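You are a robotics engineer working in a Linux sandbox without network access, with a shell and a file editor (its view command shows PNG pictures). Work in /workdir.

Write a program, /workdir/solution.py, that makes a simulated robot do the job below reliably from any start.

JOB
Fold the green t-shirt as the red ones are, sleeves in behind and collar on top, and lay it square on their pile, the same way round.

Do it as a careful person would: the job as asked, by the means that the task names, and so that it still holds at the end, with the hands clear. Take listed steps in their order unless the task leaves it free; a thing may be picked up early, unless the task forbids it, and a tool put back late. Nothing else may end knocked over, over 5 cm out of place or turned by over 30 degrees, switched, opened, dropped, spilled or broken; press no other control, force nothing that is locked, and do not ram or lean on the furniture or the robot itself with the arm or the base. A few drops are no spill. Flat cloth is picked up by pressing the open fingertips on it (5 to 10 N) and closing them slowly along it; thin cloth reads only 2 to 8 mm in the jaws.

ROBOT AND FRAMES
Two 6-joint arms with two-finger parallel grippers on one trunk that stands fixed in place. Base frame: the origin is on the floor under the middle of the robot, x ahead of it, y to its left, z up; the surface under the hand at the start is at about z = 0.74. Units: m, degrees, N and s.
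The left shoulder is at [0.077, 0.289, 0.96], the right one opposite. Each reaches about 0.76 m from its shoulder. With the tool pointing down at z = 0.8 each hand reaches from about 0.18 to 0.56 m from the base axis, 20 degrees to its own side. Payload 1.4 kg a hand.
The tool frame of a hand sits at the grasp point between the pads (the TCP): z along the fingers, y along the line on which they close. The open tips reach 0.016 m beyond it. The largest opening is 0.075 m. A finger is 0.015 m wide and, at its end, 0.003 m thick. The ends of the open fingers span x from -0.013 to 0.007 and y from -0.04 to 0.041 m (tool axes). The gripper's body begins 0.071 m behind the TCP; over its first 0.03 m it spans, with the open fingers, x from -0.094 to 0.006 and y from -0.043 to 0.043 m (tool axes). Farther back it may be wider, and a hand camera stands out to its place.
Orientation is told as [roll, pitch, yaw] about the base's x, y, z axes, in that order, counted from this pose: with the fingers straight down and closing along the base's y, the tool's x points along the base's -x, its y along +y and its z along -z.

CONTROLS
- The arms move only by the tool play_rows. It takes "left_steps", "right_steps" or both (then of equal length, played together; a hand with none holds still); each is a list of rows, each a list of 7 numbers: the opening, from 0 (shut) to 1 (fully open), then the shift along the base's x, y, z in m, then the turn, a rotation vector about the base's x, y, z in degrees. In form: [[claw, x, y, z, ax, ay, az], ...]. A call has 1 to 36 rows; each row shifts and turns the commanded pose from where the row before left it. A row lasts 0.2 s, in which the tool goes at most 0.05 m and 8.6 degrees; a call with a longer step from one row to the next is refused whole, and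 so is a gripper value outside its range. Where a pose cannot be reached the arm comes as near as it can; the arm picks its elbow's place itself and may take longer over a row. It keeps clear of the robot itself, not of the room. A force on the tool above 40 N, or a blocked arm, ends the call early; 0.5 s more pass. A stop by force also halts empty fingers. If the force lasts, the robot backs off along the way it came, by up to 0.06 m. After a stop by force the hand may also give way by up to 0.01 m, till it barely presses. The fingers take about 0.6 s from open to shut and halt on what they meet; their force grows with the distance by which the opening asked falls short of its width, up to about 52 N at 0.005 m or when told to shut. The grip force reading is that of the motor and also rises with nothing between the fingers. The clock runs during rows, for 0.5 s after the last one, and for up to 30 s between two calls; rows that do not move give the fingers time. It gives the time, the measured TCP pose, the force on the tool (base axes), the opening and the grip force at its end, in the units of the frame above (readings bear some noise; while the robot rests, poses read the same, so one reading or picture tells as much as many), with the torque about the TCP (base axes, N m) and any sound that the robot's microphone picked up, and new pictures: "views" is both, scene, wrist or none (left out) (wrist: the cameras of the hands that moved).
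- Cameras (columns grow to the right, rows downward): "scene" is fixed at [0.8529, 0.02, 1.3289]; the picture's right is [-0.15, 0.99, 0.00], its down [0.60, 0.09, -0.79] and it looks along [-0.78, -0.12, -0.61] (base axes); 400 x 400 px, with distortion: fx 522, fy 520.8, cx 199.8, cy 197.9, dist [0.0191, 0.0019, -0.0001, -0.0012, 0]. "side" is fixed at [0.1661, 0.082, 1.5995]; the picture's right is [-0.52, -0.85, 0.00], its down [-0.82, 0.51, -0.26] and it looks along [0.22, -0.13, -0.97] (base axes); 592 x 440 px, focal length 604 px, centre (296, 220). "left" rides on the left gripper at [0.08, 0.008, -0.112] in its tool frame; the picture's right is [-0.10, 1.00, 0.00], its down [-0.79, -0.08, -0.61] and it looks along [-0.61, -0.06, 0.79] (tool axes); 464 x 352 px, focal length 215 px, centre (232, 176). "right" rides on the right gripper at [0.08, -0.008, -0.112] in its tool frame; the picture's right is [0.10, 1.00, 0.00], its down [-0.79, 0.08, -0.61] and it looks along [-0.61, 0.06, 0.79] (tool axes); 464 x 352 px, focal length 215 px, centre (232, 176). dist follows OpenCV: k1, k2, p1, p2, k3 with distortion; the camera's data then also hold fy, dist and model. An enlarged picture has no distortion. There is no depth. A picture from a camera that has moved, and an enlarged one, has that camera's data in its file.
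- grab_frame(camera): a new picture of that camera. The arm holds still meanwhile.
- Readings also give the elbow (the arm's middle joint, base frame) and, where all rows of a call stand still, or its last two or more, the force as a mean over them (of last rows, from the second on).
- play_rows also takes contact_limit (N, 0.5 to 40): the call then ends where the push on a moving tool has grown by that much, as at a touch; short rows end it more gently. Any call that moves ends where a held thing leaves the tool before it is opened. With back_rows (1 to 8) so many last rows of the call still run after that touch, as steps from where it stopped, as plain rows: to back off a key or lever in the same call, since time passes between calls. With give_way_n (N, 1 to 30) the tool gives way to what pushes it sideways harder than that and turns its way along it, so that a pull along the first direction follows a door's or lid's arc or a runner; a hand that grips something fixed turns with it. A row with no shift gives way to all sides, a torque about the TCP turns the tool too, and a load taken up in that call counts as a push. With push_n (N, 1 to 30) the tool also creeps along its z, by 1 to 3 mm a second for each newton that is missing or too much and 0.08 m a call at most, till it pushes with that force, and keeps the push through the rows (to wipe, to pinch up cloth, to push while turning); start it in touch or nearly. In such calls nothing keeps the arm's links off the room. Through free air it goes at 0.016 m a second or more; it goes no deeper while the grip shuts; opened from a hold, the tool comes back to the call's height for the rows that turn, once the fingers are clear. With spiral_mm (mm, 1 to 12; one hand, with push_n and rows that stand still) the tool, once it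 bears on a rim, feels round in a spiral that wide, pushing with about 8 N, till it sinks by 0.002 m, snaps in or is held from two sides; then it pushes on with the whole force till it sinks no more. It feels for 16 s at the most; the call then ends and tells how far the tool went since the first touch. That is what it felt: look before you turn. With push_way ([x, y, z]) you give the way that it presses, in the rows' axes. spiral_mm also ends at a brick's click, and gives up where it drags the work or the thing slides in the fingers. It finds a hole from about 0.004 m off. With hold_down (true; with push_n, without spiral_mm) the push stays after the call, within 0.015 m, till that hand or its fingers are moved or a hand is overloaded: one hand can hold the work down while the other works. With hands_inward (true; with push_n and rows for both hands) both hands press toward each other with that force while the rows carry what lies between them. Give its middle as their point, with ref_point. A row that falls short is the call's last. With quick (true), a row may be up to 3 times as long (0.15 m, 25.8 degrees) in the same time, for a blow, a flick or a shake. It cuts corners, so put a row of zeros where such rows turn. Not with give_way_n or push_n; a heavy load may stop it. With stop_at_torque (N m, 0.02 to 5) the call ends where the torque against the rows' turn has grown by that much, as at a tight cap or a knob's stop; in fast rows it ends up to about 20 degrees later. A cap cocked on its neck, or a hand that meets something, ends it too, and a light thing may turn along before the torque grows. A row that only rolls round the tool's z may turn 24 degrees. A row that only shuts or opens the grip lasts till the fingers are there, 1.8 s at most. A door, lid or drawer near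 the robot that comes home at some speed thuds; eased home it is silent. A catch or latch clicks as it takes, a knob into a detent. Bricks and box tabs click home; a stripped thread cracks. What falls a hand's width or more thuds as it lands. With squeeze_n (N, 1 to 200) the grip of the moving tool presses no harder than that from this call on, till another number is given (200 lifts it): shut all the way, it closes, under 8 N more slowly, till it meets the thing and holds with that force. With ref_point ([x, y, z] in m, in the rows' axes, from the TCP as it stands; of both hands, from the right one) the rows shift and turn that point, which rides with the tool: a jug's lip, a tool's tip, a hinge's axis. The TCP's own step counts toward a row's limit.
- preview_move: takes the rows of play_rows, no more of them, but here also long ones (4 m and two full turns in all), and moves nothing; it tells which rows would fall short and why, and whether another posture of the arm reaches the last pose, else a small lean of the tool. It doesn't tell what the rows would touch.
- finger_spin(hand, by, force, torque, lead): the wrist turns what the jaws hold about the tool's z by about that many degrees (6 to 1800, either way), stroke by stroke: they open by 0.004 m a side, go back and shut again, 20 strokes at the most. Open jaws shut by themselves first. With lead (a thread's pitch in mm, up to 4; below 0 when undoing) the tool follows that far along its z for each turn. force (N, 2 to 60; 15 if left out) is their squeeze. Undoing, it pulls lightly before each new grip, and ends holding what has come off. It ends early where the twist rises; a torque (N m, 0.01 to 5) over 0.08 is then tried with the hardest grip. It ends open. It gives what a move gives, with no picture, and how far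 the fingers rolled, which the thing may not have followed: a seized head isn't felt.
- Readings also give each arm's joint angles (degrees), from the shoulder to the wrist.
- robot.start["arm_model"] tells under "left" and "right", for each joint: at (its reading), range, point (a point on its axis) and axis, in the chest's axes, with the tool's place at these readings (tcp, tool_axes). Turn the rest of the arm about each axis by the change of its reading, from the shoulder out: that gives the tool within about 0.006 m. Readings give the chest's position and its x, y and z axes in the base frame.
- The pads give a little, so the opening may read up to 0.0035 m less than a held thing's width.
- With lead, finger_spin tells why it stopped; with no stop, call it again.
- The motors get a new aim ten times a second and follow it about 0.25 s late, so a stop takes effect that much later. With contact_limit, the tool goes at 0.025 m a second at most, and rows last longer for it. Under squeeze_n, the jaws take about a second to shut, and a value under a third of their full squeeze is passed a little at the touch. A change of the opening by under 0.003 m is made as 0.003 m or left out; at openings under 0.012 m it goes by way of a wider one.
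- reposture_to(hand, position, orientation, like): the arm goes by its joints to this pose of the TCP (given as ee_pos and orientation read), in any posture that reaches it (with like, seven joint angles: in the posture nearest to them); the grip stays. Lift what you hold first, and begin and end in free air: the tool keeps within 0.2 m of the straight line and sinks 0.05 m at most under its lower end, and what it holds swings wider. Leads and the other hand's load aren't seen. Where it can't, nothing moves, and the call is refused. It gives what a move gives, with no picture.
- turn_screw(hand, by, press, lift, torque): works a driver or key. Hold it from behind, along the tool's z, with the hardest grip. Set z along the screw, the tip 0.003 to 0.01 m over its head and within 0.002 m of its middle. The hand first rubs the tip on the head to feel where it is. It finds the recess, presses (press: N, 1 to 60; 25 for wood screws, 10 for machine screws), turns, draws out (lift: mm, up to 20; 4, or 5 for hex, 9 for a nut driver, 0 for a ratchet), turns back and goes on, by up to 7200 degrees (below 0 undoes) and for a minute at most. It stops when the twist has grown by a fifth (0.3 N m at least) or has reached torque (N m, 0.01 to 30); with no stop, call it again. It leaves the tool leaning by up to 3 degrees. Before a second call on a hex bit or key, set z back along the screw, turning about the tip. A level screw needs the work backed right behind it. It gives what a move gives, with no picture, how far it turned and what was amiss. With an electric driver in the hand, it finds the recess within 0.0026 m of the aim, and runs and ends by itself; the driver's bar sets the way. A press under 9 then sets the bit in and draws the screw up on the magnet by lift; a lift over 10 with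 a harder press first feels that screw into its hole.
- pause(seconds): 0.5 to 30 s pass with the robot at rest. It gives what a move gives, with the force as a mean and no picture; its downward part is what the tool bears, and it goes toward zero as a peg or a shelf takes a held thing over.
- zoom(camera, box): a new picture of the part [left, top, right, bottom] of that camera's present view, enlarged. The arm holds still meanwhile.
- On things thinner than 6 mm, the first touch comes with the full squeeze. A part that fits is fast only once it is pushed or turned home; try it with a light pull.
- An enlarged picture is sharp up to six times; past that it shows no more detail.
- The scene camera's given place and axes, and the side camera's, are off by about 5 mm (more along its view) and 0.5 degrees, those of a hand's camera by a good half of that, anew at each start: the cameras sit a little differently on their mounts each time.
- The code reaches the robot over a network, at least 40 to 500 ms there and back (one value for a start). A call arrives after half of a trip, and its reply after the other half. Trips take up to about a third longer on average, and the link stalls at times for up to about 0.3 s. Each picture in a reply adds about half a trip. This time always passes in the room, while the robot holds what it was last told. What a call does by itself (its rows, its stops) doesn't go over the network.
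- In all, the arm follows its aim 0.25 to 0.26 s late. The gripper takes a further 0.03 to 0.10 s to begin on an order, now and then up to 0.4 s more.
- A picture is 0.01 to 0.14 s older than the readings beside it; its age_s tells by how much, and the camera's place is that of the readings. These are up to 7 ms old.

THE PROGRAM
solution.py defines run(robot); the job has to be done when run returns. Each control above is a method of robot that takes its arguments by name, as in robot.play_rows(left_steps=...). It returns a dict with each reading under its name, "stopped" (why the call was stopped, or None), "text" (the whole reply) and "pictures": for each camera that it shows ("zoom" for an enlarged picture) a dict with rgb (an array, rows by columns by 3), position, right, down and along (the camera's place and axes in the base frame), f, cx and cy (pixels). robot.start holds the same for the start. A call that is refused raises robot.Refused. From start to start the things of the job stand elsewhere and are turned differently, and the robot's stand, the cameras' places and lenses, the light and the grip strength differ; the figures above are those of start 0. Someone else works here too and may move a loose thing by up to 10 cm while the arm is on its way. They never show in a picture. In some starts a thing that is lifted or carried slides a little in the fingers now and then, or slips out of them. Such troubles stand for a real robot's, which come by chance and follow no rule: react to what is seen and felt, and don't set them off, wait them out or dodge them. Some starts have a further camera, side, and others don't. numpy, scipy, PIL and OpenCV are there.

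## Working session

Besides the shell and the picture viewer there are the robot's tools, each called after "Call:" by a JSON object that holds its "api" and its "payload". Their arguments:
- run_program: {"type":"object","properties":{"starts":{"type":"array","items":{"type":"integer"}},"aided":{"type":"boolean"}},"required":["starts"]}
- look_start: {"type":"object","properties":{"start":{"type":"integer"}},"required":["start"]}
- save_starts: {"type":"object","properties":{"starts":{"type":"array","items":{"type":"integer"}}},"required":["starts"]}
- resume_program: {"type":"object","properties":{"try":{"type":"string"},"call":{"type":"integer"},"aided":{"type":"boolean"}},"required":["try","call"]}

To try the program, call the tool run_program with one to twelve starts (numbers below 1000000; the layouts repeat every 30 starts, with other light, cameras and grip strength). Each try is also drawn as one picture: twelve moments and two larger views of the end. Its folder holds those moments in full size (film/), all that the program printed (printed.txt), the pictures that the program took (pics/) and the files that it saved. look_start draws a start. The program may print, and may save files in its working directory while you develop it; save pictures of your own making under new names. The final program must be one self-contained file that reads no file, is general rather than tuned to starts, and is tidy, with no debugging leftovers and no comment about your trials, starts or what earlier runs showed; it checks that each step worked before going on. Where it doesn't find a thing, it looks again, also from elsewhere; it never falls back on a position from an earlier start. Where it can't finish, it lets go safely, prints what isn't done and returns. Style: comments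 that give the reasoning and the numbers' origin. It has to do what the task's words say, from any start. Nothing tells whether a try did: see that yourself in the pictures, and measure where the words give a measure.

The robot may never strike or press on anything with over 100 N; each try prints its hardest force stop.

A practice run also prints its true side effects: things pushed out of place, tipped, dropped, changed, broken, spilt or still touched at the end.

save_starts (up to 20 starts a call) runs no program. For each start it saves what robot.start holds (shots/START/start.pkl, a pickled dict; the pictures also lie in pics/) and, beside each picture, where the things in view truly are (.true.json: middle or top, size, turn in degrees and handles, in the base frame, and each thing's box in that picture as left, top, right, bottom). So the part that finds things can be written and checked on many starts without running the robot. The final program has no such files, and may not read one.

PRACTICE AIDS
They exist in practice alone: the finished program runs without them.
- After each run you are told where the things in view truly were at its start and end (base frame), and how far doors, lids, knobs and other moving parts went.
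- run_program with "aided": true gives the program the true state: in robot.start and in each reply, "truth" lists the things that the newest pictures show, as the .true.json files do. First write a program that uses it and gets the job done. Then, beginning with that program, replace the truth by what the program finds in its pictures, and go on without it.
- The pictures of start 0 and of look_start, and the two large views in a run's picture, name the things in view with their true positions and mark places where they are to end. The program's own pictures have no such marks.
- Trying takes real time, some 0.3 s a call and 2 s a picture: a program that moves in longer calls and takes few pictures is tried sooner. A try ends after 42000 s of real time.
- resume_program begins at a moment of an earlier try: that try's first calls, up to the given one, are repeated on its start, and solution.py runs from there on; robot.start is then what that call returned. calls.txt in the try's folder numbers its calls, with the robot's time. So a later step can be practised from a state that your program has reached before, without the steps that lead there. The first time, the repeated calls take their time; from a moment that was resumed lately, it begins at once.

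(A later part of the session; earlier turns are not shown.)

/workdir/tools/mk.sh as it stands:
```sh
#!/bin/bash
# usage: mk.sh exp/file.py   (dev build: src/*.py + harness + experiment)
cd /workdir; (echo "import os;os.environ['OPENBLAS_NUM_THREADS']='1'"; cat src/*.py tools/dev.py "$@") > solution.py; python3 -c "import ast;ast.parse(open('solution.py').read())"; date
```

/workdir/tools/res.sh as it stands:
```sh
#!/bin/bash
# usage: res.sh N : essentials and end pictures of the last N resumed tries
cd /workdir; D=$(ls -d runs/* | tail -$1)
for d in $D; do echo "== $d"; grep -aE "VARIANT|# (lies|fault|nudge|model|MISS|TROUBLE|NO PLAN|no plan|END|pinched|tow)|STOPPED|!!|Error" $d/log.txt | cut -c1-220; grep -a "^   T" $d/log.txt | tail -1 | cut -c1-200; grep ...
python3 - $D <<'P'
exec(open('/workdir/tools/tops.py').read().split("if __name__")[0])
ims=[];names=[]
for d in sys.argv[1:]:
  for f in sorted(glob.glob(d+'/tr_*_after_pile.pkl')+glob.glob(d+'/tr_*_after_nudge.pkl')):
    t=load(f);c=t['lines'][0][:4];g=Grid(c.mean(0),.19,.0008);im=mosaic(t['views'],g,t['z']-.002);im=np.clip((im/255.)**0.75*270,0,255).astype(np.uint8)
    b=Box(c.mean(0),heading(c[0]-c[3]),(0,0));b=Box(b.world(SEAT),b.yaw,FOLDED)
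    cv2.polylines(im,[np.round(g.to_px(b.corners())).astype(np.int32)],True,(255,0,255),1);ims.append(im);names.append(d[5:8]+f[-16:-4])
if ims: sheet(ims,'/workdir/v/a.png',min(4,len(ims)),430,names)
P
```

```bash
cd /workdir; echo "STATE='l25.pkl';STEPS=3;SNAPCAM='scene'" > data/queue.txt; tools/mk.sh exp/r1.py; sed -n 1,300p src/f_job.py
```

```text
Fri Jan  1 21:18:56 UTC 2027


# ---------------------------------------------------------------- the job

NEAREST = 0.27      # closer to the robot than this, a hand at the table would meet its platform
INSET = 0.021       # a corner is pinched this far inside its tip, where it is wider than the jaws
EDGE_OPENING = 0.55     # 41 mm: one finger lands beside the edge and pushes all its layers into the jaws
FOLD_LINE = 0.088   # the side folds lie this far from the middle
STRIP_WIDTH = 0.189 # between the two side folds, with the cloth that their rounded edges take up
ALONE = 0.022       # one hand alone folds a cone and not a line, and has to go this much farther
SLEEVE_ROOT = np.array([0.362, 0.155])      # just inside the shoulder's edge, in line with the side seam
FOLDED = np.array([0.229, 0.189])           # a folded red shirt, from its fold to its collar's tips and across
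SIGNS = ((1, "+"), (-1, "-"))
FOLDED_AFTER = ("half", "across", "pile", "nudge")      # the steps after which the shirt is folded up
UNFOLDED = "isn't folded and on the pile"
CHEST = np.array([-0.035, -0.009])          # where its print shows, from its middle
SEAT = np.array([0.006, -0.003])            # where its middle shows on the pile, whose Box lacks the collars' fine tips
HITCH = np.array([0.012, 0.02])             # the folded shirt is drawn this far inside a corner of its fold
FAR_BEYOND = (0.003, -0.012)
FAR_HITCH = np.array([0.055, 0.012])
SIDE_HITCH = np.array([0.065, 0.012])       # or of its open end, where the lower half stops 4 cm short
# Arcs for folding: the way gone and the height, as shares of the whole way. A side comes
# down early and is drawn flat; the collar's end stays up, or it would drag the rest along.
FLAP_ARC = [(0.07, 0.2), (0.2, 0.34), (0.38, 0.4), (0.58, 0.32), (0.76, 0.16), (0.9, 0.04), (1, 0)]
HALF_ARC = [((1 - math.cos(a)) / 2, 0.225 * math.sin(a)) for a in np.radians([30, 60, 90, 120, 150, 180])]


class Lay:
    """A way to lay the shirt down, as measured in top views: u runs from the held edge along the cloth, v to the left.
    The cloth hangs `drop` from hands that are `span` apart, the right one `lead` ahead, and comes to lie
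    within the outline `cloth`. `needs` is what the next steps must get at: one of the hands, at one of the places,
    so far from its shoulder. `firm` says how bad it is if cloth hangs over the table's edge."""

    def __init__(self, drop, span, cloth, needs, lead=0, firm=1):
        self.drop, self.span, self.cloth, self.needs, self.lead, self.firm = drop, span, cloth, needs, lead, firm

    def site(self, table, pile):
        """The best place and turn for this lay, and how far its needs fall short there. Each bound costs the square
        of what it is passed by; where all can be kept, the lay is straight ahead and close to the robot."""
        choices = np.meshgrid(np.arange(NEAREST, 0.4, 0.005), np.arange(-0.35, 0.35, 0.01), np.arange(-50, 51, 2))
        x, y, yaw = map(np.ravel, choices)
        along = np.c_[np.cos(np.radians(yaw)), np.sin(np.radians(yaw))]
        centre = np.c_[x + self.span / 2 * np.abs(along[:, 1]), y]

        def place(u, v):
            return centre + u * along + v * turned(along, 90)

        def over(length):
            return length.clip(0)**2

        def stretch(hand, point, most):
            return over(norm(point - SHOULDER[hand][:2]) - most) + over(NEAREST - point[:, 0])

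        cloth = np.array([place(*p) for p in np.linspace(self.cloth, np.roll(self.cloth, 1, 0), 3, endpoint=False).reshape(-1, 2)])
        to_pile = -pile.depth(cloth).max(0)
        # When both pinch next, the left hand has to keep 17 cm beside the right arm, and both well inside the table's edge.
        pinches = np.array([place(*places[0]) for _, places, _ in self.needs[:2]])
        left, right = pinches - SHOULDER["right"][:2]
        faults = over(0.17 - (left * turned(unit(right), 90)).sum(1)) + over(0.035 - table.depth(pinches).min(0))
        faults += over(0.03 - to_pile) + self.firm / 10 * over(-table.depth(cloth).min(0))
        faults += sum(np.min([stretch(hand, place(*p), most) for hand in hands for p in places], 0)
                      for hands, places, most in self.needs)
        run = sum(stretch(hand, place(self.drop, side * self.span / 2), 0.75) for hand, side in SIDE.items())
        k = (faults + 0.1 * run + 0.02 * over(0.105 - to_pile) + 1e-5 * (x + 3 * y**2 + (yaw / 30)**2)).argmin()
        return Box(centre[k], float(yaw[k]), (0, 0)), math.sqrt(faults[k])


# A hand pinches up to 0.66 m from its shoulder and lets go up to 0.75 m from it; 4 cm are kept to spare. Where
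# the fingers must close one way, the place given is that of the wrist, 12 cm behind the tilted tips.
# The first lay may come down as a rope, which would slide off the table if it lay within 7 cm of the edge.
LAYS = {"spread": Lay(0.33, 0.48, [(-0.015, 0.25), (0.29, 0.1), (0.25, -0.26), (-0.015, -0.25), (-0.07, 0)],
                      [(["left"], [(0.27, 0.08)], 0.62), (["right"], [(0.23, -0.18)], 0.62)], firm=10),
        "hem": Lay(0.42, 0.27, [(-0.03, 0.15), (0.335, 0.236), (0.43, 0), (0.335, -0.236), (-0.03, -0.15)],
                   [(["left"], [(-0.01, -0.14)], 0.62), (["right"], [(0.305, -0.21)], 0.62)]),
        "side": Lay(0.42, 0.33, [(0, 0.26), (0.3, 0.26), (0.44, -0.16), (0.17, -0.26), (0, -0.2), (-0.03, 0)],
                    [(["left"], [(0.155, 0.195)], 0.5), (["right"], [(0.3, -0.15)], 0.62)], lead=0.06),
        "over": Lay(0.33, 0.35, [(-0.025, 0.21), (0.1, 0.26), (0.24, 0.21), (0.33, -0.14), (0.1, -0.26), (-0.025, -0.21)],
                    [(HANDS, [(0.195, 0.185)], 0.62), (HANDS, [(0.315, -0.105)], 0.62),
                     (["left"], [(0.01, -0.09), (0.16, -0.09)], 0.55), (["right"], [(0.01, -0.32), (0.16, -0.32)], 0.55),
                     (["left"], [(0.01, 0.11)], 0.71), (["right"], [(0.01, 0.11)], 0.71)], firm=10)}


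class Lane(Box):
    """The hands' way for a Lay whose held edge is to end at `centre`, with the cloth toward `yaw` from it."""

    def __init__(self, centre, yaw, lay):
        super().__init__(centre, yaw, (0, 0))
        self.lay, self.runs = lay, dict.fromkeys(HANDS, lay.drop + 0.06)

    def line(self, gone, width):
        """The point midway between the hands, and how far their line is turned because one has a shorter run."""
        left, right = (min(self.runs[hand], (self.lay.drop + 0.06) * (1 - gone)) for hand in HANDS)
        return self.world([(left + right) / 2, 0]), math.degrees(math.atan2(right - left, width))

    def stations(self, points, span):
        """From the points up to the top, and from there down, for hands `span` apart."""
        start, across = (points["left"] + points["right"]) / 2, points["left"] - points["right"]
        lead, high = self.lay.lead, self.lay.drop + 0.035
        width = math.sqrt(max(span**2 - lead**2, 0.01))
        square = wrap(self.yaw + 90 - heading(across))
        peak, fan = self.line(0, width)
        up, down = {}, {}
        for hand, side in SIDE.items():
            def station(centre, fan, z, share, width, slope):
                (along, rise), turn = way(slope), (square + fan) * share
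                ahead = -side * lead / 2 * share * at(-along * way(self.yaw), rise)
                return at(centre + side * width / 2 * way(heading(across) + turn), TABLE + z) + ahead, turn, UPRIGHT
            up[hand] = [(at(points[hand], TABLE + 0.06), 0, UPRIGHT),
                        station(start + 0.25 * (peak - start), fan, 0.17, 0.4, min(norm(across), width), 90),
                        station(start + 0.65 * (peak - start), fan, 0.1 + 0.55 * high, 0.85, width - 0.03, 90),
                        station(peak, fan, high, 1, width + 0.015, 90)]
            down[hand] = [station(*self.line(gone, width), 0.009 + (high - 0.009) * left, 1, width + more, slope)
                          for gone, left, more, slope in ((0.05, 0.88, 0.012, 90), (0.25, 0.66, 0.012, 75), (0.5, 0.42, 0.012, 55),
                                                          (0.75, 0.2, 0.008, 35), (0.9, 0.06, 0.003, 15), (1, 0, -0.002, 0))]
        return up, down

    def shorten(self, rig, points, span):
        """Takes as much off each hand's run as its arm is too short for, with a centimetre to spare."""
        while min(self.runs.values()) > 0.2:
            short = {hand for wide in (span, span + 0.06) for hand, up in self.stations(points, wide)[0].items()
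                     if rig.reach(hand, up[-1][0] + at(0.01 * way(self.yaw), 0), self.yaw) is None}
            if not short:
                break
            self.runs = {hand: min(run - 0.01 * (hand in short), self.runs[OTHER[hand]] + 0.11) for hand, run in self.runs.items()}


class Flap:
    """A Grip on an edge that is to be folded over to `end`. On the way the hand turns by `turn`
    and its tips swing back by `lean`; with `stroke` it draws the cloth flat as it leaves."""

    def __init__(self, grip, end, turn=0, lean=0, stroke=False):
        self.grip, self.end, self.turn, self.lean, self.stroke = grip, end, turn, lean, stroke


def mirrored(edge, xy, along, slack, height):
    """Where a point beyond the far fold belongs once that is made; `edge` is the near fold. It is
    drawn taut `along` the fold, and left short by `slack` so as not to drag the shirt."""
    u, v = edge.local(xy)
    return at(edge.world([u + along, 2 * STRIP_WIDTH - v + slack]), TABLE + height)


def axle_for(hitch):
    """Cloth drawn by one point follows as a trailer does: there is a point beyond its
    middle that only ever moves toward the hitch. For a flat load their distances from
    the middle multiply to the square of the load's mean radius, here 78 mm."""
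    middle = np.array([0.005, 0])      # the sleeves lie toward the collar
    return middle - unit(hitch - middle) * 0.078**2 / norm(hitch - middle)


def trailed(box, hitch, pull):
    """Where a Box comes to lie when its hitch is drawn straight on by `pull`."""
    rod = hitch - axle_for(hitch)
    off = math.radians(wrap(box.yaw + heading(rod) - heading(pull)))
    yaw = box.yaw + math.degrees(2 * math.atan(math.tan(off / 2) * math.exp(-norm(pull) / norm(rod))) - off)
    return Box(box.world(hitch) + pull - turned(hitch, yaw), yaw, box.size)


def covering(box, turn, xy):
    """A Box turned, and shifted as little as will cover the points; 4 mm of them may be its sides, seen aslant."""
    box = Box(box.centre, box.yaw + turn, box.size)
    low, high = np.percentile(box.local(xy), [1, 99], axis=0)
    return Box(box.world((high - box.size / 2 - 0.004).clip(0) + (low + box.size / 2 + 0.004).clip(None, 0)), box.yaw, box.size)


class Job(Bench):
    def __init__(self, robot):
        super().__init__(robot)
        self.history = []       # the steps done so far
        self.undone = UNFOLDED  # what is still wrong with the shirt, or None
        self.unplanned = []     # the grips for which no way has been found since the last look
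        self.fetches = 0        # how often the shirt has been drawn nearer since the last step

    def lay_out(self):
        """Chooses the ground for each lay."""
        self.look_round()
        self.sites = {}
        for name, lay in LAYS.items():
            self.sites[name], short = lay.site(self.table, self.pile)
            trace("site", name, self.sites[name].centre, self.sites[name].yaw, round(short, 3))
            if short > 0.06:
                raise Trouble("too little of the table is within both arms' reach")
        self.touch_table(HANDS)
        self.bare_pile = self.pile      # as it was last seen without the green shirt
        self.history.append("start")

    def corner_grip(self, tip, yaw=None, stray=90, opening=OPENING):
        """A grip just inside a corner. After a miss the jaws go wider and close another way."""
        inward, _ = self.top.inward(tip)
        yaw = (heading(inward) if yaw is None else yaw) + (0, 45, -45, 90)[self.misses % 4]
        xy = tip + (INSET + 0.003 * min(self.misses, 2)) * inward
        if self.top.z > PILE_TOP:       # cloth that overhangs the pile has nothing to be pressed against
            xy = self.pile.world(np.clip(self.pile.local(xy), 0.012 - self.pile.size / 2, self.pile.size / 2 - 0.012))
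        return Grip(xy, yaw, stray, self.ground(xy), min(0.65, opening + 0.1 * self.misses))

    def ground(self, xy):
        return PILE_TOP if self.pile.depth(xy) > -0.02 else TABLE

    def lay(self, spots, points, span, lane):
        """Lifts the held cloth, draws it taut and lays it toward the robot, so that the table drags it flat."""
        rig = self.rig
        up, down = lane.stations(points, span)
        self.carry(spots, up, 0.3)
        for _ in range(6):
            told, got = (norm(rig.tip("left", q["left"]) - rig.tip("right", q["right"]))
                         for q in (rig.aim, {hand: rig.posture(hand) for hand in HANDS}))
            trace("stretch", round(told, 3), round(got, 3), [float(rig.width(h)) for h in HANDS])
            span += 0.03
            wider = {hand: way[-1:] for hand, way in lane.stations(points, span)[0].items()}
            # Taut cloth holds the soft arms back from their aim.
            if told - got > 0.02 or any(not rig.holds(hand) or self.route(spots[hand], wider[hand])[0] is None for hand in HANDS):
                break
            self.carry(spots, wider, 0.15)
        taut = lane.stations(points, got)[1]
        if all(q is not None for hand in HANDS for q in self.route(spots[hand], taut[hand])):
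            down = taut
        self.carry(spots, down, 0.24)
        self.let_go(spots, down, -0.012 * way(lane.yaw))

    def lanes(self, name, points, span):
        """The Lane at the site of a lay, and one a little farther out."""
        site = self.sites[name]
        for more in (0, 0.025):
            lane = Lane(site.world([more, 0]), site.yaw, LAYS[name])
            lane.shorten(self.rig, points, span)
            trace("lane", lane.centre, lane.yaw, {h: round(r, 2) for h, r in lane.runs.items()})
            yield lane

    def pinch_and_lay(self, name, grips, span):
        points = {hand: grip.xy for hand, grip in grips.items()}
        for lane in self.lanes(name, points, span):
            up, down = lane.stations(points, span)
            spots = self.plan(grips, {hand: up[hand] + down[hand] for hand in HANDS})
            if spots:
                self.pinch(spots)
                self.lay(spots, points, span, lane)
                return True
        trace("no plan", points)
        self.unplanned += [grips] * (name != "over")
        return False

    def drag(self, hand, grip, pull, turn=0):
        """Draws the cloth a little way over the table, if that hand can."""
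        stations = {hand: [(at(grip.xy + gone * pull, TABLE + z), gone * turn, UPRIGHT)
                           for gone, z in ((0, 0.015), (0.2, 0.025), (0.8, 0.025), (1, 0.014))]}
        spots = self.plan({hand: grip}, stations)
        if spots:
            trace("drag", hand, grip.xy, pull, round(turn))
            self.pinch(spots)
            self.carry(spots, stations, 0.12)
            self.let_go(spots, stations, 0.015 * unit(pull))
        return bool(spots)

    def fetch(self, grips):
        """Where one of two grips is too far for its hand, the other hand draws it to 0.6 m from that shoulder."""
        far = [hand for hand, grip in grips.items() if norm(grip.xy - SHOULDER[hand][:2]) > 0.635]
        if len(far) != 1:
            return False
        grip = grips[far[0]]
        # Cloth can't be pushed, so the pull has to lead away from the shirt's middle.
        outward = unit(grip.xy - self.top.grid.xy[self.top.shirt].mean(0))
        pulls = [SHOULDER[far[0]][:2] + 0.6 * way(yaw) - grip.xy for yaw in range(-90, 91, 2)]
        pulls = [pull for pull in pulls if norm(pull) < min(0.17, pull @ outward / 0.3)
                 and min(self.table.depth(grip.xy + pull), -self.pile.depth(grip.xy + pull)) > 0.05]
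        return bool(pulls) and self.drag(OTHER[far[0]], grip, min(pulls, key=norm))

    def tips(self, lie):
        """Places to hang the shirt from, best first. A sleeve is best of all."""
        top, last = self.top, self.last()
        reach = norm(top.rim - top.grid.xy[top.shirt].mean(0))
        tips = top.rim[[k for k in np.argsort(-reach) if reach[k] >= np.roll(reach, 8 - k)[:17].max()]]
        if last in FOLDED_AFTER and top.printed.any():
            # By its fold, where the print is, the shirt would stay folded.
            tips = tips[np.argsort(-norm(tips - top.grid.xy[top.printed].mean(0)))]
        elif last != "start":
            # The near tips were held last and would give the same lay again; the far ones hung lowest.
            tips = tips[np.argsort(-self.site().local(tips)[:, 0])]
        # Of the sleeves, the one on the right as seen from the front leads to the shirt's lying face up.
        sleeves = [lie.sleeve_tip(side) for side, sign in (SIGNS[::-1] if lie.print_shows() > 0.001 else SIGNS)
                   if lie.merit > 0.5 and lie.shows("sleeve" + sign, "shoulder" + sign) > 0.5]
        if last == "strip":
            sleeves = [top.rim.mean(0) + 0.1 * way(self.site().yaw - 90)]     # they lie on top, halfway to the collar
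        tips = [tip for tip in sleeves if tip is not None] + list(tips)
        # Every second time that this hasn't led on to folding, the next tip has its turn.
        vain = list(itertools.takewhile("over".__ne__, reversed(self.history))).count("spread")
        return np.roll(tips, -(vain // 2 % 3 + self.misses // 2), axis=0)

    def trail(self, tips):
        """Hangs the shirt from a tip and trails it out on the table, toward the right. Gives the trail's direction, and
        the right hand's Spot, as that keeps hold of the tip; the left hand serves where only it gets there, and lets go."""
        site = self.sites["spread"]
        far, *ends = site.world([[0.25, 0.11], *([u, -0.27] for u in (0.03, 0.06, 0.09, 0.12))])
        # What hangs lowest comes down near the high point, and has to stay within the left hand's reach.
        out = far - SHOULDER["left"][:2]
        far, *ends = np.array([far, *ends]) - unit(out) * max(0, norm(out) - 0.56)
        near = SHOULDER["right"][:2] + 0.62 * unit(far - SHOULDER["right"][:2])
        holding, laying = (0.42, 0.3, 0.21, 0.15, 0.1), (0.42, 0.3, 0.19, 0.09, 0.012)
        ways = [("right", far, ends[0], holding),
                ("left", far, next((p for p in ends if self.table.depth(p) > 0.04), ends[-1]), laying),
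                ("right", near, ends[0], holding)]
        choices = [pair for some in (tips[:1], tips[1:3], tips[3:]) for pair in itertools.product(ways, some)]
```

Call:
{"api": "resume_program", "payload": {"try": "033_start325", "call": 243, "aided": true}}

```text
start 325: the program ran to its end; ended at 287 s after 27 calls; force stops 0; side effects: none; picture: runs/042_start325/film.png
truly, at the start (base frame, m): green t-shirt middle [0.554, 0.125, 0.767], its own corners (two of the hem, then the upper outer ends) [[0.485, 0.178, 0.742], [0.516, 0.15, 0.742], [0.625, 0.127, 0.741], [0.474, 0.132, 0.751]], the middle of its top edge [0.483, 0.186, 0.743], 24% lying open
truly, at the end (base frame, m): green t-shirt middle [0.825, -0.181, 0.794], its own corners (two of the hem, then the upper outer ends) [[0.882, -0.103, 0.787], [0.904, -0.191, 0.793], [0.81, -0.142, 0.787], [0.863, -0.209, 0.792]], the middle of its top edge [0.914, -0.113, 0.783], 28% lying open
```

```bash
cd /workdir; ls -d runs/* | tail -3; tools/res.sh 1; sed -n 300,560p src/f_job.py
```

```text
runs/040_start325
runs/041_start325
runs/042_start325
== runs/042_start325
   # VARIANT STATE='l25.pkl';STEPS=3;SNAPCAM='scene'
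   # tow [160, 167, 177, 192, 138, 145, 155, 170, 119, 126, 136, 151, 102, 109, 119, 134, 90, 97, 107, 122, 78, 85, 95, 110] 78 28 0.78
   # tow [160, 167, 177, 192, 138, 145, 155, 170, 119, 126, 136, 151, 102, 109, 119, 134, 90, 97, 107, 122, 78, 85, 95, 110] 85 28 0.77
   # pinched {'right': (array([0.532, 0.117, 0.75 ]), array([0.539, 0.114]), 65, 39.0, 0.0068)}
   # lies [ 0.015 -0.036] -9.0 [0.222 0.191] askew 0.051 out 0.004 fill 0.92 chest [-0.037 -0.01 ] creases 0.0
   # fault isn't square on the pile
   # END isn't square on the pile
   T {'own_corners': [[0.882, -0.103, 0.787], [0.904, -0.191, 0.793], [0.81, -0.142, 0.787], [0.863, -0.209, 0.792]], 'neck': [0.914, -0.113, 0.783], 'top_z': 0.826}
   R top [0.807, -0.156] -44.0	   R low [0.811, -0.147] -46.0	   R low [0.812, -0.149] -47.0
        choices = [pair for some in (tips[:1], tips[1:3], tips[3:]) for pair in itertools.product(ways, some)]
        for (hand, high, end, heights), tip in choices:
            grip = self.corner_grip(tip)
            up = [at(grip.xy, grip.z + 0.08), at((grip.xy + high) / 2, TABLE + 0.3), at(high, TABLE + 0.53)]
            down = [at(high + (end - high) * gone, TABLE + z) for gone, z in zip((0.1, 0.25, 0.5, 0.75, 1), heights)]
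            # High up the tips have to point outward. They swing out early, so that the elbow needn't straighten and brake.
            up, down = ([(p, 0, np.interp(p[2] - TABLE, [0.12, 0.3, 0.53], [0, 48, 92]) * unit((p - SHOULDER[hand])[:2]))
                         for p in points] for points in (up, down))
            spots = self.plan({hand: grip}, {hand: up + down})
            if spots:
                break
        else:
            raise Trouble("the shirt lies out of reach")
        self.pinch(spots)
        self.carry(spots, {hand: up}, 0.19)
        self.carry(spots, {hand: down}, 0.27)
        if hand == "left":
            self.let_go(spots, {hand: down}, 0.012 * unit(end - high))
        return Box(end, heading(end - high), (0, 0)), {} if hand == "left" else spots

    def spread(self, tips):
        """Trails the shirt out by a tip, takes what hung lowest too and lays it down by both.
        Below a sleeve hangs the other sleeve or the opposite hem corner, and both lay the shirt open."""
        trail, held = self.trail(tips)
        behind, length = (0.31, 0.38) if held else (0.23, 0.54)
        ground = Box(trail.world([-behind, 0]), trail.yaw, (length, 0.26))
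        for self.misses in range(3):
            top = self.look(area(ground), ["left"] if held else HANDS, tag="trail", whole=not held)
            if held and not self.rig.holds("right") or not len(top.rim):
                raise Trouble("the shirt has slipped out")
            rim = trail.local(top.rim)
            low = top.rim[(norm(rim) * (rim[:, 0] < 0)).argmax()]
            grips = {"left": self.corner_grip(low)}
            if not held:
                grips["right"] = self.corner_grip(top.rim[norm(top.rim - low).argmax()])
            points = {"right": trail.centre} | {hand: grip.xy for hand, grip in grips.items()}
            span = min(0.42, norm(low - points["right"]))
            lane = next(self.lanes("spread", points, span))
            spots = self.plan(grips, {hand: lane.stations(points, span)[0][hand][:1] for hand in grips})
            if not spots:
                break
            try:
                self.pinch(spots)
            except Miss as miss:
                trace("MISS", miss)
                continue
            self.lay(held | spots, points, span, lane)
            return True
        raise Trouble("the shirt's other end can't be taken")

    def lay_by_sleeves(self, lie):
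        """Lays the shirt down again by both sleeves, if it has come down aslant with its collar away from the robot."""
        site, tips = self.sites["spread"], [lie.sleeve_tip(side) for side in (1, -1)]
        if any(tip is None for tip in tips) or norm(tips[0] - tips[1]) < 0.3 or abs(wrap(lie.yaw - site.yaw)) > 90:
            return False
        tips.sort(key=lambda tip: -site.local(tip)[1])
        return self.pinch_and_lay("spread", {hand: self.corner_grip(tip) for hand, tip in zip(HANDS, tips)}, 0.42)

    def lay_by_side(self, lie, guessing=False):
        """Lays the shirt across, with its collar to the right, by the hem corner and the sleeve of one side.
        The sleeve's tip may leave a pleat across the chest, and is far to reach; its root is the other choice.
        When `guessing`, a sharp tip beyond a plain hem and side counts as the sleeve, even if that is rolled up."""
        found = []
        for side, sign in SIGNS:
            place = SLEEVE_ROOT * [1, side]
            fit = lie.near(place)
            # Where a lay has left a pleat across the chest, each end needs its own fit.
            upper = fit if self.last() in ("hem", "side") and fit.share > 0.52 else lie
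            hem, tip = lie.hem_corner(side), upper.sleeve_tip(side)
            if hem is None or tip is None or lie.shows("side" + sign) < 0.2:
                continue
            # With the collar to the right, side 1 is the far one; brought near, it turns the shirt over.
            face_up = (lie.print_shows() > 0.001) != (side > 0)
            if self.last() == "side" and lie.merit > 0.8 and not face_up:
                continue
            if guessing:
                known = min(lie.shows("hem" + sign), lie.shows("side" + sign)) > 0.6 and self.top.inward(tip)[1] < 0.25
            else:
                known = upper.shows("sleeve" + sign) + upper.shows("shoulder" + sign, "neck" + sign) > 0.45
            if known and 0.21 < norm(hem - tip) < 0.42:
                bad = max(self.top.inward(hem)[1], self.top.inward(tip)[1]) - face_up
                found.append((bad, hem, self.corner_grip(tip), 0.325))
                if fit.share > 0.6:
                    root = Grip(fit.world(place), fit.yaw + 90 + 28 * side, 45, opening=EDGE_OPENING)
                    found.append((bad + 0.3 * (-1)**self.repeats("side"), hem, root, 0.335))
        for bad, hem, grip, span in sorted(found, key=lambda option: option[0]):
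            trace("side", round(bad, 2), hem, grip.xy, span)
            grips = {"left": self.corner_grip(hem, heading(grip.xy - hem), opening=EDGE_OPENING), "right": grip}
            if self.pinch_and_lay("side", grips, span):
                return True
        return False

    def lay_by_hem(self, lie):
        corners = [lie.hem_corner(side) for side in (1, -1)]
        if any(p is None for p in corners) or lie.shows("hem+", "hem-") + lie.shows("side+", "side-") < 0.7:
            return False
        # With side 1 in the left hand, the shirt comes down with the same face up.
        pairs = (corners, corners[::-1]) if lie.print_shows() > 0.001 else (corners[::-1], corners)
        along = heading(corners[0] - corners[1])
        choices = [{hand: self.corner_grip(corner, along, opening=EDGE_OPENING) for hand, corner in zip(HANDS, pair)}
                   for pair in pairs if pair[0][1] > pair[1][1] - 0.1]
        return any(self.pinch_and_lay("hem", grips, 0.27) for grips in choices)

    def turn_over(self, lie):
        """Turns the face-up shirt over by one of its fold lines, so that the side beyond falls on its back."""
        places = {"left": np.array([0.016, FOLD_LINE + 0.022]), "right": np.array([0.382, FOLD_LINE + 0.005])}
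        if abs(wrap(lie.yaw + 90 - self.sites["side"].yaw)) > 35 or lie.print_shows() < 0.001:
            return False
        fits = {hand: lie.near(place) for hand, place in places.items()}
        points = {hand: fits[hand].world(place) for hand, place in places.items()}
        span = norm(points["left"] - points["right"])
        trace("turn_over?", round(lie.print_shows(), 4), [round(float(f.share), 2) for f in fits.values()], round(span, 3), points)
        if min(fit.share for fit in fits.values()) < 0.78 or span < 0.27:
            return False
        # The hem is open. One finger goes down beside it, so that front and back are both pushed into
        # the jaws, where they read 3 mm or more; the front alone reads 2 mm.
        least = 0.0026 if self.misses < 2 else 0.001
        grips = {"left": Grip(points["left"], fits["left"].yaw + 90, 15, opening=EDGE_OPENING, least=least),
                 "right": Grip(points["right"], fits["right"].yaw, 90)}
        return self.pinch_and_lay("over", grips, 0.345)

    def fold(self, flaps, arc):
        """Carries Flaps (hand -> Flap) over an arc and lets them go. The arc is given as
        pairs of the way gone and the height, both as shares of the whole way."""
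        grips = {hand: flap.grip for hand, flap in flaps.items()}
        chords = {hand: flap.end[:2] - flap.grip.xy for hand, flap in flaps.items()}
        travel = unit(sum(chords.values()))

        def station(hand, start, gone, high):
            flap, chord = flaps[hand], chords[hand]
            z = TABLE + (flap.end[2] - TABLE) * min(1, 0.4 + 2 * gone) + norm(chord) * high
            lean = flap.grip.tilt * way(flap.grip.yaw) - travel * flap.lean * max(0, gone * 1.5 - 0.5)
            return at(start.xy + chord * gone, z), flap.turn * min(1, gone * 1.2), lean

        def arcs(starts):
            return {hand: [station(hand, starts[hand], gone, high) for gone, high in arc] for hand in flaps}

        spots = self.plan(grips, arcs(grips))
        if not spots:
            trace("no plan", {h: g.xy for h, g in grips.items()})
            return False
        self.pinch(spots)
        stations = arcs(spots)
        if any(q is None for hand, spot in spots.items() for q in self.route(spot, stations[hand])):
            stations = arcs(grips)
        self.carry(spots, stations, 0.14)
        trace("folded", {h: (self.rig.tip(h), flaps[h].end, float(self.rig.width(h))) for h in spots})
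        snap(self.rig, "fold", ("scene", "side") + tuple(spots))
        self.let_go(spots, stations, 0.03 * travel, [hand for hand, flap in flaps.items() if flap.stroke])
        return True

    def near_fold(self, lie):
        """The line of the first fold, as a Box with its origin at the hem; None if it isn't there or isn't straight."""
        rim = lie.local(self.top.rim)
        near = rim[(turned(self.top.normals, -lie.yaw)[:, 1] < -0.9) & (rim[:, 0] > 0.04) & (rim[:, 0] < 0.37) & (rim[:, 1] < 0)]
        if len(near) < 40 or abs(wrap(lie.yaw + 90 - self.site().yaw)) > 30:
            return None
        slope, offset = np.polyfit(*near.T, 1)
        rough = np.std(near[:, 1] - offset - slope * near[:, 0])
        trace("near fold", round(offset, 3), round(offset + 0.4 * slope, 3), "rough", round(rough, 4))
        if rough > 0.005 or max(abs(offset + FOLD_LINE), abs(offset + 0.4 * slope + FOLD_LINE)) > 0.03:
            return None
        return Box(lie.world([0, offset]), lie.yaw + math.degrees(math.atan(slope)), (0, 0))

    def hem_flap(self, edge, corner, slack):
        """The far hem corner, taken by its side seam."""
        grip = Grip(corner.world([0.02, -0.016 - 0.003 * min(self.misses, 2)]), corner.yaw, 45, opening=EDGE_OPENING)
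        return Flap(grip, mirrored(edge, grip.xy, -0.004, slack, 0.015), lean=40)

    def fold_far_side(self, lie):
        """Folds the far side and its sleeve onto the back, square to the near fold. Each is held by an edge, and
        the hand turns as that edge has to: the sleeve would otherwise go on pointing away, and end doubled back.
        Where only one arm reaches that far, it takes the sleeve and leaves the hem corner for the next step."""
        edge, tip = self.near_fold(lie), lie.sleeve_tip(1)
        if edge is None or tip is None:
            return False
        hem = self.hem_flap(edge, Box(lie.near(HEM_CORNER).world(HEM_CORNER), lie.yaw, (0, 0)), 0.005)
        sleeve, flaps = Box(tip, lie.near(SLEEVE_TIP).yaw, (0, 0)), []
        cuff, shoulder = unit(CUFF - SLEEVE_TIP), unit(SHOULDER_SEAM - SLEEVE_TIP)
        for slack, (along, inward) in itertools.product((0.018, 0.018 - ALONE), ((cuff, shoulder), (shoulder, cuff))):
            xy, yaw = sleeve.world(0.018 * along + (0.013 + 0.003 * min(self.misses, 2)) * inward), sleeve.yaw + heading(along)
            flaps.append(Flap(Grip(xy, yaw, 30, opening=EDGE_OPENING, strict=0), mirrored(edge, xy, 0.004, slack, 0.025),
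                              turn=2 * wrap(edge.yaw - yaw, 180), stroke=True))
        choices = [{"left": hem, "right": flap} for flap in flaps[:2]] + [{hand: flap} for flap in flaps[2:] for hand in HANDS]
        return any(self.fold(choice, FLAP_ARC) for choice in choices)

    def fold_hem_corner(self, strip):
        """Folds in the far hem corner, if that still stands out from the strip."""
        edge = self.near_fold(Box(strip.world([0, FOLD_LINE] - strip.size / 2), strip.yaw, (0, 0)))
        if edge is None:
            return False
        rim = edge.local(self.top.rim)
        corner = rim[(rim @ [-0.6, 1]).argmax()]
        trace("hem corner", corner)
        if corner[0] > 0.05 or corner[1] < STRIP_WIDTH + 0.02:
            return False
        flap = self.hem_flap(edge, Box(edge.world(corner), edge.yaw, (0, 0)), 0.005 - ALONE)
        return any(self.fold({hand: flap}, FLAP_ARC) for hand in HANDS)

    def outline_box(self, yaw):
        """The rectangle that the folded shirt fills, turned about `yaw`; None if it has no four sides."""
        top = self.top
        off = wrap(np.degrees(np.arctan2(top.normals[:, 1], top.normals[:, 0])) - yaw, 90)
        box = Box(top.rim.mean(0), yaw + off[(np.abs(off[:, None] - off) < 8).sum(1).argmax()], (0, 0))
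        for _ in range(4):
            rim, out = box.local(top.rim), turned(top.normals, -box.yaw)
            sides = [rim[out @ way(90 * k) > 0.9] for k in range(4)]
            if min(map(len, sides)) < 8:
                return None
            ahead, left, behind, right = edges = [np.median(side[:, k % 2]) for k, side in enumerate(sides)]
            # The turn that fits all four sides best, without the spurs and steps that lie over 12 mm off them.
            sides = [side[np.abs(side[:, k % 2] - edges[k]) <= 0.012] for k, side in enumerate(sides)]
            along, beside = np.vstack([turned(side - side.mean(0), -90 * k - 90) for k, side in enumerate(sides)]).T
            turn = math.degrees(along @ beside / (along @ along))
            box = Box(box.world([(ahead + behind) / 2, (left + right) / 2]), box.yaw + turn, (ahead - behind, left - right))
        trace("box", box.centre, round(box.yaw, 1), box.size, "out", round(-box.depth(top.rim).min(), 3), "in", round(box.depth(top.rim).max(), 3), "creases", round(top.creases(box) * 1e4, 1))
        return box

    def fold_in_half(self, strip):
        """Folds the collar's end over to the hem by its two corners. They are only 15 cm
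        apart, so each hand leans toward its own side and the two pass each other."""
        rim = strip.local(self.top.rim)
        end = rim[np.abs(rim[:, 0] - strip.size[0] / 2 + 0.05) < 0.02, 1]
        # After a miss the fingers go farther into the cloth, and the hands change corners.
        inset = 0.004 * min(self.misses, 2)
        apart = max(0.14, np.ptp(end) - 0.026 - 2 * inset)
        corners = [np.array([rim[np.abs(rim[:, 1] - v + 0.004 * np.sign(v)) < 0.006, 0].max(initial=0) - 0.011 - inset, v])
                   for v in (end.min() + end.max()) / 2 + np.array([apart, -apart]) / 2 * (-1)**self.misses]
        for short, pair, tilt in itertools.product((0.01, 0.025, 0.04), (corners, corners[::-1]), (30, 36)):
            # The hands can't turn over with the cloth, which so runs on ahead of them in a bend. Stopping 1 cm short of the
            # hem then lets the collar's half cover it, as on the red shirts. Towing will shift that half to the far side.
            flaps = {hand: Flap(Grip(strip.world(corner), strip.yaw + 90 - 90 * SIDE[hand], 15, opening=0.45, tilt=tilt),
                                at(strip.world(corner * [-1, 1] + [short, -0.012]), TABLE + 0.045))
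                     for hand, corner in zip(HANDS, pair)}
            if self.fold(flaps, HALF_ARC):
                return True
        return False

    def bundle(self):
        """The shirt folded in half, as a Box from the fold to the collar's tips, whose yaw points to the collar;
        None if it isn't. Where it has been lost on the way, the print tells that yaw: it lies toward the fold."""
        top = self.top
        printed = top.grid.xy[top.printed]
        if len(printed) * top.grid.step**2 < 0.002:
            return None
        box = self.outline_box(self.pile.yaw if top.z > PILE_TOP else self.site().yaw + 90 if self.last() == "half" else
                               heading(top.grid.xy[top.shirt].mean(0) - printed.mean(0)))
        if box is None or not (0.16 < box.size[0] < 0.26 and 0.15 < box.size[1] < 0.23):
            return None
        # The outline lacks the last 5 mm of the collar's tips. On the table that end is still rolled
        # back from folding, and towing will draw it out to the length of the red shirts.
        seen = np.percentile(box.local(top.rim)[:, 0], 98) + box.size[0] / 2
        tips = (seen + 0.005 if top.z > PILE_TOP else FOLDED[0]) - box.size[0]
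        return Box(box.world([tips / 2, 0]), wrap(box.yaw), box.size + [tips, 0])

    def look_at_pile(self):
        """Finds the pile anew. Under the green shirt only a shift of it shows, as red beyond its edges.
        A small one is the upper shirt's alone, and then the green one belongs midway between the two."""
        views = self.views_of(area(Box(self.pile.centre, self.pile.yaw, self.pile.size + 0.08)), ["right"])
        grid, bare = Grid(self.pile.centre, 0.28, 0.002), self.bare_pile
        top = TopView(views, grid, PILE_FACE, 2.5)
```

```bash
cd /workdir; sed -n 560,835p src/f_job.py
```

```text
        top = TopView(views, grid, PILE_FACE, 2.5)
        red = grid.xy[cv2.morphologyEx((top.red & ~top.shirt).astype(np.uint8), cv2.MORPH_OPEN, disc(2)) > 0]
        if (self.pile.depth(grid.xy[top.shirt]) > -0.02).mean() < 0.05 if top.area else True:
            self.pile = self.bare_pile = find_pile(views, grid, PILE_FACE) or self.pile
        elif len(red) > 200:
            shift = bare.local(covering(bare, 0, red).centre)
            if norm(shift) > 0.03:
                # The whole pile has been moved, and may be turned too. The right turn leaves least of it over bare table.
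                table = grid.xy[top.seen & ~patch(top.red | top.shirt, grid, 0.03)[0]]
                self.pile = self.bare_pile = min((covering(bare, turn, red) for turn in sorted(range(-30, 31, 2), key=abs)),
                                                 key=lambda box: (box.depth(table) > 0).sum() + (box.depth(red) < 0).sum())
            elif norm(shift := shift - np.clip(shift / 2, -0.01, 0.01)) > norm(bare.local(self.pile.centre)):
                self.pile = Box(bare.world(shift), bare.yaw, bare.size)
        trace("pile", vars(self.pile), views=views, outline=self.pile.corners(), z=PILE_FACE)
        self.rig.block = self.pile, PILE_TOP
        return views

    def pile_distance(self):
        return norm(self.pile.centre - SHOULDER["right"][:2])

    def tow_path(self, bundle, hitch, straight, reach=0.75):
        """Places and turns of the hitch that bring the folded shirt square onto the pile, the last part `straight` and
        all within `reach` of the shoulder; a figure for how hard that way is on cloth and arm; and its sharpest pull aside."""
        # Over a long way cloth gives in its plane, and swings into line as a trailer of half the length would.
        rod, line = 0.088, heading(hitch - axle_for(hitch))
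        # The hand trails its aim and the cloth stretches, so that the aim lies a centimetre
        # beyond the pile's place. At a far pile the hand lies flat, and falls short outward too.
        beyond = FAR_BEYOND if self.pile_distance() > 0.65 else (-0.003, -0.01)
        # The longer the way, the farther the cloth swings round: by 3.5 degrees for 20 cm.
        yaw = self.pile.yaw + np.interp(norm(self.pile.centre - bundle.centre), [0.56, 0.76], [-2.5, 1])
        axle, first, last = hitch - rod * way(line), way(bundle.yaw + line), way(yaw + line)
        end = self.pile.world(SEAT + beyond + hitch) - rod * last
        a, b, t = bundle.world(axle), end - straight * last, np.linspace(0, 1, 80)[:, None]
        curves = []
        for ahead, behind in itertools.product((0.03, 0.06, 0.1, 0.15, 0.2, 0.3, 0.4), repeat=2):
            p, q = a + ahead * first, b - behind * last
            track = (1 - t)**3 * a + 3 * t * (1 - t) * ((1 - t) * p + t * q) + t**3 * b
            facing = unit((1 - t)**2 * (p - a) + 2 * t * (1 - t) * (q - p) + t * t * (b - q))
            steer = math.degrees(math.atan(rod * (norm(np.diff(facing, axis=0)) / norm(np.diff(track, axis=0))).max()))
            places = np.vstack([track + rod * facing, end + rod * last])
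            # A gentle curve is best, unless it leads more than 0.68 m from the shoulder, where the hand lies flat.
            curves.append((steer + 400 * max(0, norm(places - SHOULDER["right"][:2]).max() - 0.68), steer, places, facing))
        effort, steer, places, facing = min(curves, key=lambda curve: curve[0])
        # The hand has to cut across what lies out of reach, which leaves the shirt's tail too near the robot.
        out = places - SHOULDER["right"][:2]
        cut = (norm(out) - reach).clip(0)
        places = places - unit(out) * cut[:, None]
        turns = np.array([wrap(heading(v) - heading(first)) for v in (*facing, last)])
        gone = np.r_[0, np.cumsum(norm(np.diff(places, axis=0)))]
        stops = np.linspace(0, gone[-1], max(4, math.ceil(gone[-1] / 0.03)) + 1)
        places = np.array([np.interp(stops, gone, x) for x in places.T]).T
        return places, np.interp(stops, gone, turns), effort - 130 * straight + 1000 * cut.max(), steer

    def hitch_grip(self, bundle, hitch, stray=15):
        """A grip across the fold, or toward the collar across the side. With one finger beyond the edge,
        both halves come into the jaws; held by its top alone, the shirt would shear."""
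        xy = bundle.world(hitch - 0.003 * min(self.misses, 2) * unit(hitch))
        stray = max(stray, 15 + 15 * min(self.misses, 2))
        return Grip(xy, bundle.yaw + 90 * (hitch[0] < 0.02 - bundle.size[0] / 2), stray, self.ground(xy) + 0.003, 0.6, strict=0.2)

    def onto_pile(self, bundle):
        """Tows the folded shirt by a corner of its fold over the table and up onto the pile.
        Hung from one hand it would fall into a tent, and the other hand doesn't reach that far."""
        hitch = (FAR_HITCH if self.pile_distance() > 0.65 else HITCH) - bundle.size / 2
        grip = self.hitch_grip(bundle, hitch)
        # With the hand flat, the arm ends 0.75 to 0.78 m from its shoulder, as its wrist is turned.
        reaches = (0.782, 0.775, 0.765, 0.75) if self.pile_distance() > 0.65 else (0.75,)
        paths = [self.tow_path(bundle, hitch, *shape) for shape in itertools.product((0.2, 0.17, 0.14, 0.11, 0.08, 0.04), reaches)]
        for places, turns, effort, steer in sorted(paths, key=lambda path: path[2]):
            trace("tow", [round(path[2]) for path in paths], round(effort), round(steer), norm(places - SHOULDER["right"][:2]).max().round(2))
            to_go = np.r_[np.cumsum(norm(np.diff(places, axis=0))[::-1])[::-1], 0]
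            # Drawn low over the pile's edge, the cloth would take the pile along; the last stretch flattens it again.
            # Far out the hand lies so flat that it has to go higher too, for its camera's sake.
            heights = np.maximum.reduce([
                np.interp(to_go, [0, 0.03, 0.12, 0.2, 0.3, 0.4], [0.014, 0.02, 0.06, 0.06, 0.03, -0.017]) + PILE_TOP,
                np.interp(-self.pile.depth(places), [0.02, 0.12], [PILE_TOP + 0.042, TABLE]) * (to_go > 0.15),
                np.interp(norm(places - SHOULDER["right"][:2]), [0.63, 0.72, 0.75, 0.775], TABLE + np.array([0, 0.07, 0.105, 0.118]))])
            heights[0] = grip.z + 0.012
            stations = {"right": [(at(xy, z), turn, UPRIGHT) for xy, z, turn in zip(places, heights, turns)]}
            spots = steer < 70 and self.plan({"right": grip}, stations)
            if spots:
                break
        else:
            trace("no plan", grip.xy)
            return False
        self.pinch(spots)
        self.carry(spots, stations, 0.12)
        snap(self.rig, "tow", ("side", "right"))
        self.let_go(spots, stations, 0.015 * way(self.pile.yaw + heading(hitch)))
        return True

    def hand_across(self, bundle):
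        """Tows the folded shirt with the left hand to where the right one can take it, 0.6 m from its shoulder."""
        hitch = HITCH - bundle.size / 2
        grip, line = self.hitch_grip(bundle, hitch), bundle.yaw + heading(hitch - axle_for(hitch))
        pulls = [SHOULDER["right"][:2] + 0.6 * way(yaw) - grip.xy for yaw in range(0, 70, 5)]
        pulls = [pull for pull in pulls if abs(wrap(heading(pull) - line)) < 45 and self.pile.depth(grip.xy + pull) < -0.06]
        for pull in sorted(pulls, key=lambda pull: self.tow_path(trailed(bundle, hitch, pull), hitch, 0.08)[2]):
            if self.drag("left", grip, pull, wrap(trailed(bundle, hitch, pull).yaw - bundle.yaw)):
                return True
        return False

    def askew(self, bundle):
        """How far each corner of the folded shirt is from the pile's corner, along and across."""
        return np.abs(self.pile.local(bundle.corners()) - Box(SEAT, 0, FOLDED).corners())

    def nudge(self, bundle):
        """Draws a corner a little way, if that sets the shirt squarer on the pile. Cloth can't be pushed, so the pull
        has to lead away from its middle. At the open end the layers may part, so that is the second choice."""
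        def misfit(box):
            return (self.askew(box)**4).mean()**0.25

        options = []
        for end, side in itertools.product((-1, 1), repeat=2):
            hitch = (bundle.size / 2 - (HITCH if end < 0 else SIDE_HITCH)) * [end, side]
            pulls = [pull for pull in area(Box((0, 0), 0, (0.09, 0.09)), 0.0041)
                     if pull @ way(bundle.yaw + heading(hitch)) > 0.2 * norm(pull)]
            costs = [misfit(trailed(bundle, hitch, pull)) + 0.02 * norm(pull) + 0.002 * (end > 0) for pull in pulls]
            options.append((min(costs), hitch, pulls[np.argmin(costs)]))
        for (cost, hitch, pull), stray in itertools.product(sorted(options, key=lambda option: option[0]), (15, 45)):
            if cost > misfit(bundle) - 0.002 or self.pile.depth(bundle.world(hitch)) < -0.005:
                continue
            grip, after = self.hitch_grip(bundle, hitch, stray), trailed(bundle, hitch, pull)
            # The cloth stretches by some 5 mm before it slides.
            whole, turn, high = pull + 0.005 * unit(pull), wrap(after.yaw - bundle.yaw), max(0.016, norm(pull) * 0.8)
            stations = {"right": [(at(grip.xy + gone * whole, PILE_TOP + z), gone * turn, UPRIGHT)
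                                  for gone, z in ((0, 0.008), (0.2, high), (0.7, high), (1, 0.013))]}
            spots = self.plan({"right": grip}, stations)
            if spots:
                trace("nudge", hitch, pull, "expect", self.pile.local(after.centre), round(wrap(after.yaw - self.pile.yaw), 1))
                self.pinch(spots)
                self.carry(spots, stations, 0.06)
                self.let_go(spots, stations, 0.01 * unit(pull))
                return True
        return False

    def fault(self, bundle):
        """What keeps the shirt on the pile from being neat, or None. The task allows 25 mm
        in size and place and 15 mm of sticking out; some of that is kept for errors of sight."""
        top = self.top
        chest = bundle.local(top.grid.xy[top.printed]).mean(0)
        # The collar's own edge would count as a crease, so its 6 cm are left out.
        creases = top.creases(Box(bundle.world([-0.03, 0]), bundle.yaw, bundle.size - [0.06, 0]))
        trace("lies", self.pile.local(bundle.centre), round(wrap(bundle.yaw - self.pile.yaw), 1), bundle.size, "askew", self.askew(bundle).max().round(3), "out", -bundle.depth(top.rim).min().round(3), "fill", (top.area / bundle.size.prod()).round(2), "chest", chest, "creases", round(creases * 1e4, 1))
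        checks = {"isn't of the pile's size": (np.abs(bundle.size - FOLDED) > 0.023).any(),
                  "isn't square on the pile": self.askew(bundle).max() > 0.023,
                  "sticks out": bundle.depth(top.rim).min() < -0.014 or top.area < 0.88 * bundle.size.prod(),
                  "has its collar out of place": (np.abs(chest - CHEST) > 0.025).any(),
                  "isn't smooth": creases > 0.0004}
        return next((text for text, found in checks.items() if found), None)

    def last(self):
        return self.history[-1]

    def site(self):
        """Where the last lay was made."""
        return self.sites[next((name for name in reversed(self.history) if name in LAYS), "spread")]

    def repeats(self, name):
        """How often in a row that step has been the last."""
        return len(list(itertools.takewhile(name.__eq__, reversed(self.history))))

    def attempt(self, name, step, *things):
        """Tries a step. It is noted unless it has left the shirt as it was: if it doesn't apply or misses the cloth."""
        done = True
        try:
            done = step(*things)
        except Miss:
            done = False
            self.misses += 1
            raise
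        finally:
            if done:
                self.history.append(name)
                self.misses = self.fetches = 0
        return done

    def survey(self):
        """Looks at the shirt where the last step has left it, and at the height of its edges there."""
        last = self.last()
        if last in ("pile", "nudge"):
            top = self.take_in(self.look_at_pile(), PILE_TOP + 0.013, tag="after_" + last)
            if top.area > 0.02 and self.pile.depth(top.rim.mean(0)) > 0:
                return top
        site = self.site()
        middle, size, z = {"start": (site.local(self.top.outline.mean(0)), (0.3, 0.3), 0.003),
                           "over": ((0.16, 0), (0.42, 0.5), 0.003),
                           "strip": ((0.1, 0), (0.3, 0.5), 0.007),
                           "half": ((0.1, 0.1), (0.3, 0.32), 0.015),
                           "across": ((0.14, -0.05), (0.34, 0.36), 0.015),
                           "pile": ((0.2, 0), (0.5, 0.52), 0.015)}.get(last, ((0.2, 0), (0.5, 0.52), 0.003))
        return self.look(area(Box(site.world(middle), site.yaw, size)), z=TABLE + z, tag="after_" + last)

    def advance(self, patient):
        """Looks at the shirt and does the next step; returns whether the job is over.
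        As long as it is `patient`, it begins again with a shirt that hasn't come out neat."""
        if not self.history:
            self.lay_out()
        last, before, top = self.last(), self.pile, self.survey()
        if not len(top.rim):
            raise Trouble("the shirt is nowhere to be seen")
        keen = self.misses < 4
        bundle = self.bundle() if last in FOLDED_AFTER else None
        if bundle and top.z > PILE_TOP:
            self.undone = self.fault(bundle)
            trace("fault", self.undone)
            amiss = self.askew(bundle).max() > 0.021
            # A pile that has come along with the shirt would only go on doing so.
            steady = last == "pile" or norm(self.pile.centre - before.centre) < 0.012
            if amiss and keen and steady and self.repeats("nudge") < 3 and self.attempt("nudge", self.nudge, bundle):
                return False
            # Beyond 0.71 m the hand wouldn't get any farther a second time.
            if not (self.undone and patient and self.pile_distance() < 0.71):
                return True
        elif bundle and keen:
            self.look_at_pile()
            if self.attempt("pile", self.onto_pile, bundle):
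                return False
            if self.repeats("across") < 2 and self.attempt("across", self.hand_across, bundle):
                return False
        self.undone = UNFOLDED
        strip = self.outline_box(self.site().yaw - 90) if last == "strip" and keen else None
        if strip and self.repeats("strip") < 3 and self.attempt("strip", self.fold_hem_corner, strip):
            return False
        if strip and strip.size[0] > 0.395 and 0.16 < strip.size[1] < 0.212 and self.attempt("half", self.fold_in_half, strip):
            return False
        lie = find_lies(top)[0]
        trace("lie", round(lie.merit, 2), round(lie.yaw), round(top.area, 3))
        # Turned over neatly, the shirt shows 0.8 to 0.9 m of its flat rim. With much less, it is better laid out again.
        steps = [("strip", self.fold_far_side)] if last == "strip" or last == "over" and (lie.merit > 0.72 or not patient) else []
        steps += [("over", self.turn_over)]
        # A step that has been repeated without laying the shirt out gives way to the next.
        lays = [("side", self.lay_by_side)] * (self.repeats("side") < 3 + int(lie.merit > 0.8))
        lays += [("hem", self.lay_by_hem)] * (self.repeats("hem") < 2)
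        sleeves = [("sleeves", self.lay_by_sleeves)] * (last == "spread")
        steps += sleeves + lays if lie.print_shows() > 0.001 else lays + sleeves
        steps += [("side", lambda lie: self.lay_by_side(lie, guessing=True))] * (last in ("spread", "sleeves"))
        self.unplanned = []
        if keen and lie.merit > 0.35 and top.area > 0.05:
            if any(self.attempt(name, step, lie) for name, step in steps):
                return False
            self.fetches += 1
            if self.fetches < 3 and any(map(self.fetch, self.unplanned)):
                return False
        self.attempt("spread", self.spread, self.tips(lie))
        return False


def run(robot):
    """Folding takes eight steps if all goes well. Up to the 30th a poor result is
    begun again, which leaves 15 to bring the last attempt onto the pile."""
    job, troubles = Job(robot), []
    for step in range(45):
        if overdue(job): break  # DEV
        try:
            if job.advance(patient=step < 30):
                break
            troubles = []
        except Miss as miss:
            trace("MISS", miss)
            troubles = [miss]
            if job.misses == 9:
                break
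        except (Trouble, robot.Refused, ValueError) as trouble:     # the last comes of fitting a shape to nothing
            trace("TROUBLE", trouble)
            troubles.append(trouble)
            job.stand_back()
            if len(troubles) == 4:
                break
    trace("END", job.undone)
    if job.undone:
        job.stand_back()
        print(f"Not done: the green shirt {job.undone}.", *(f"In the end, {trouble}." for trouble in troubles[-1:]))
```

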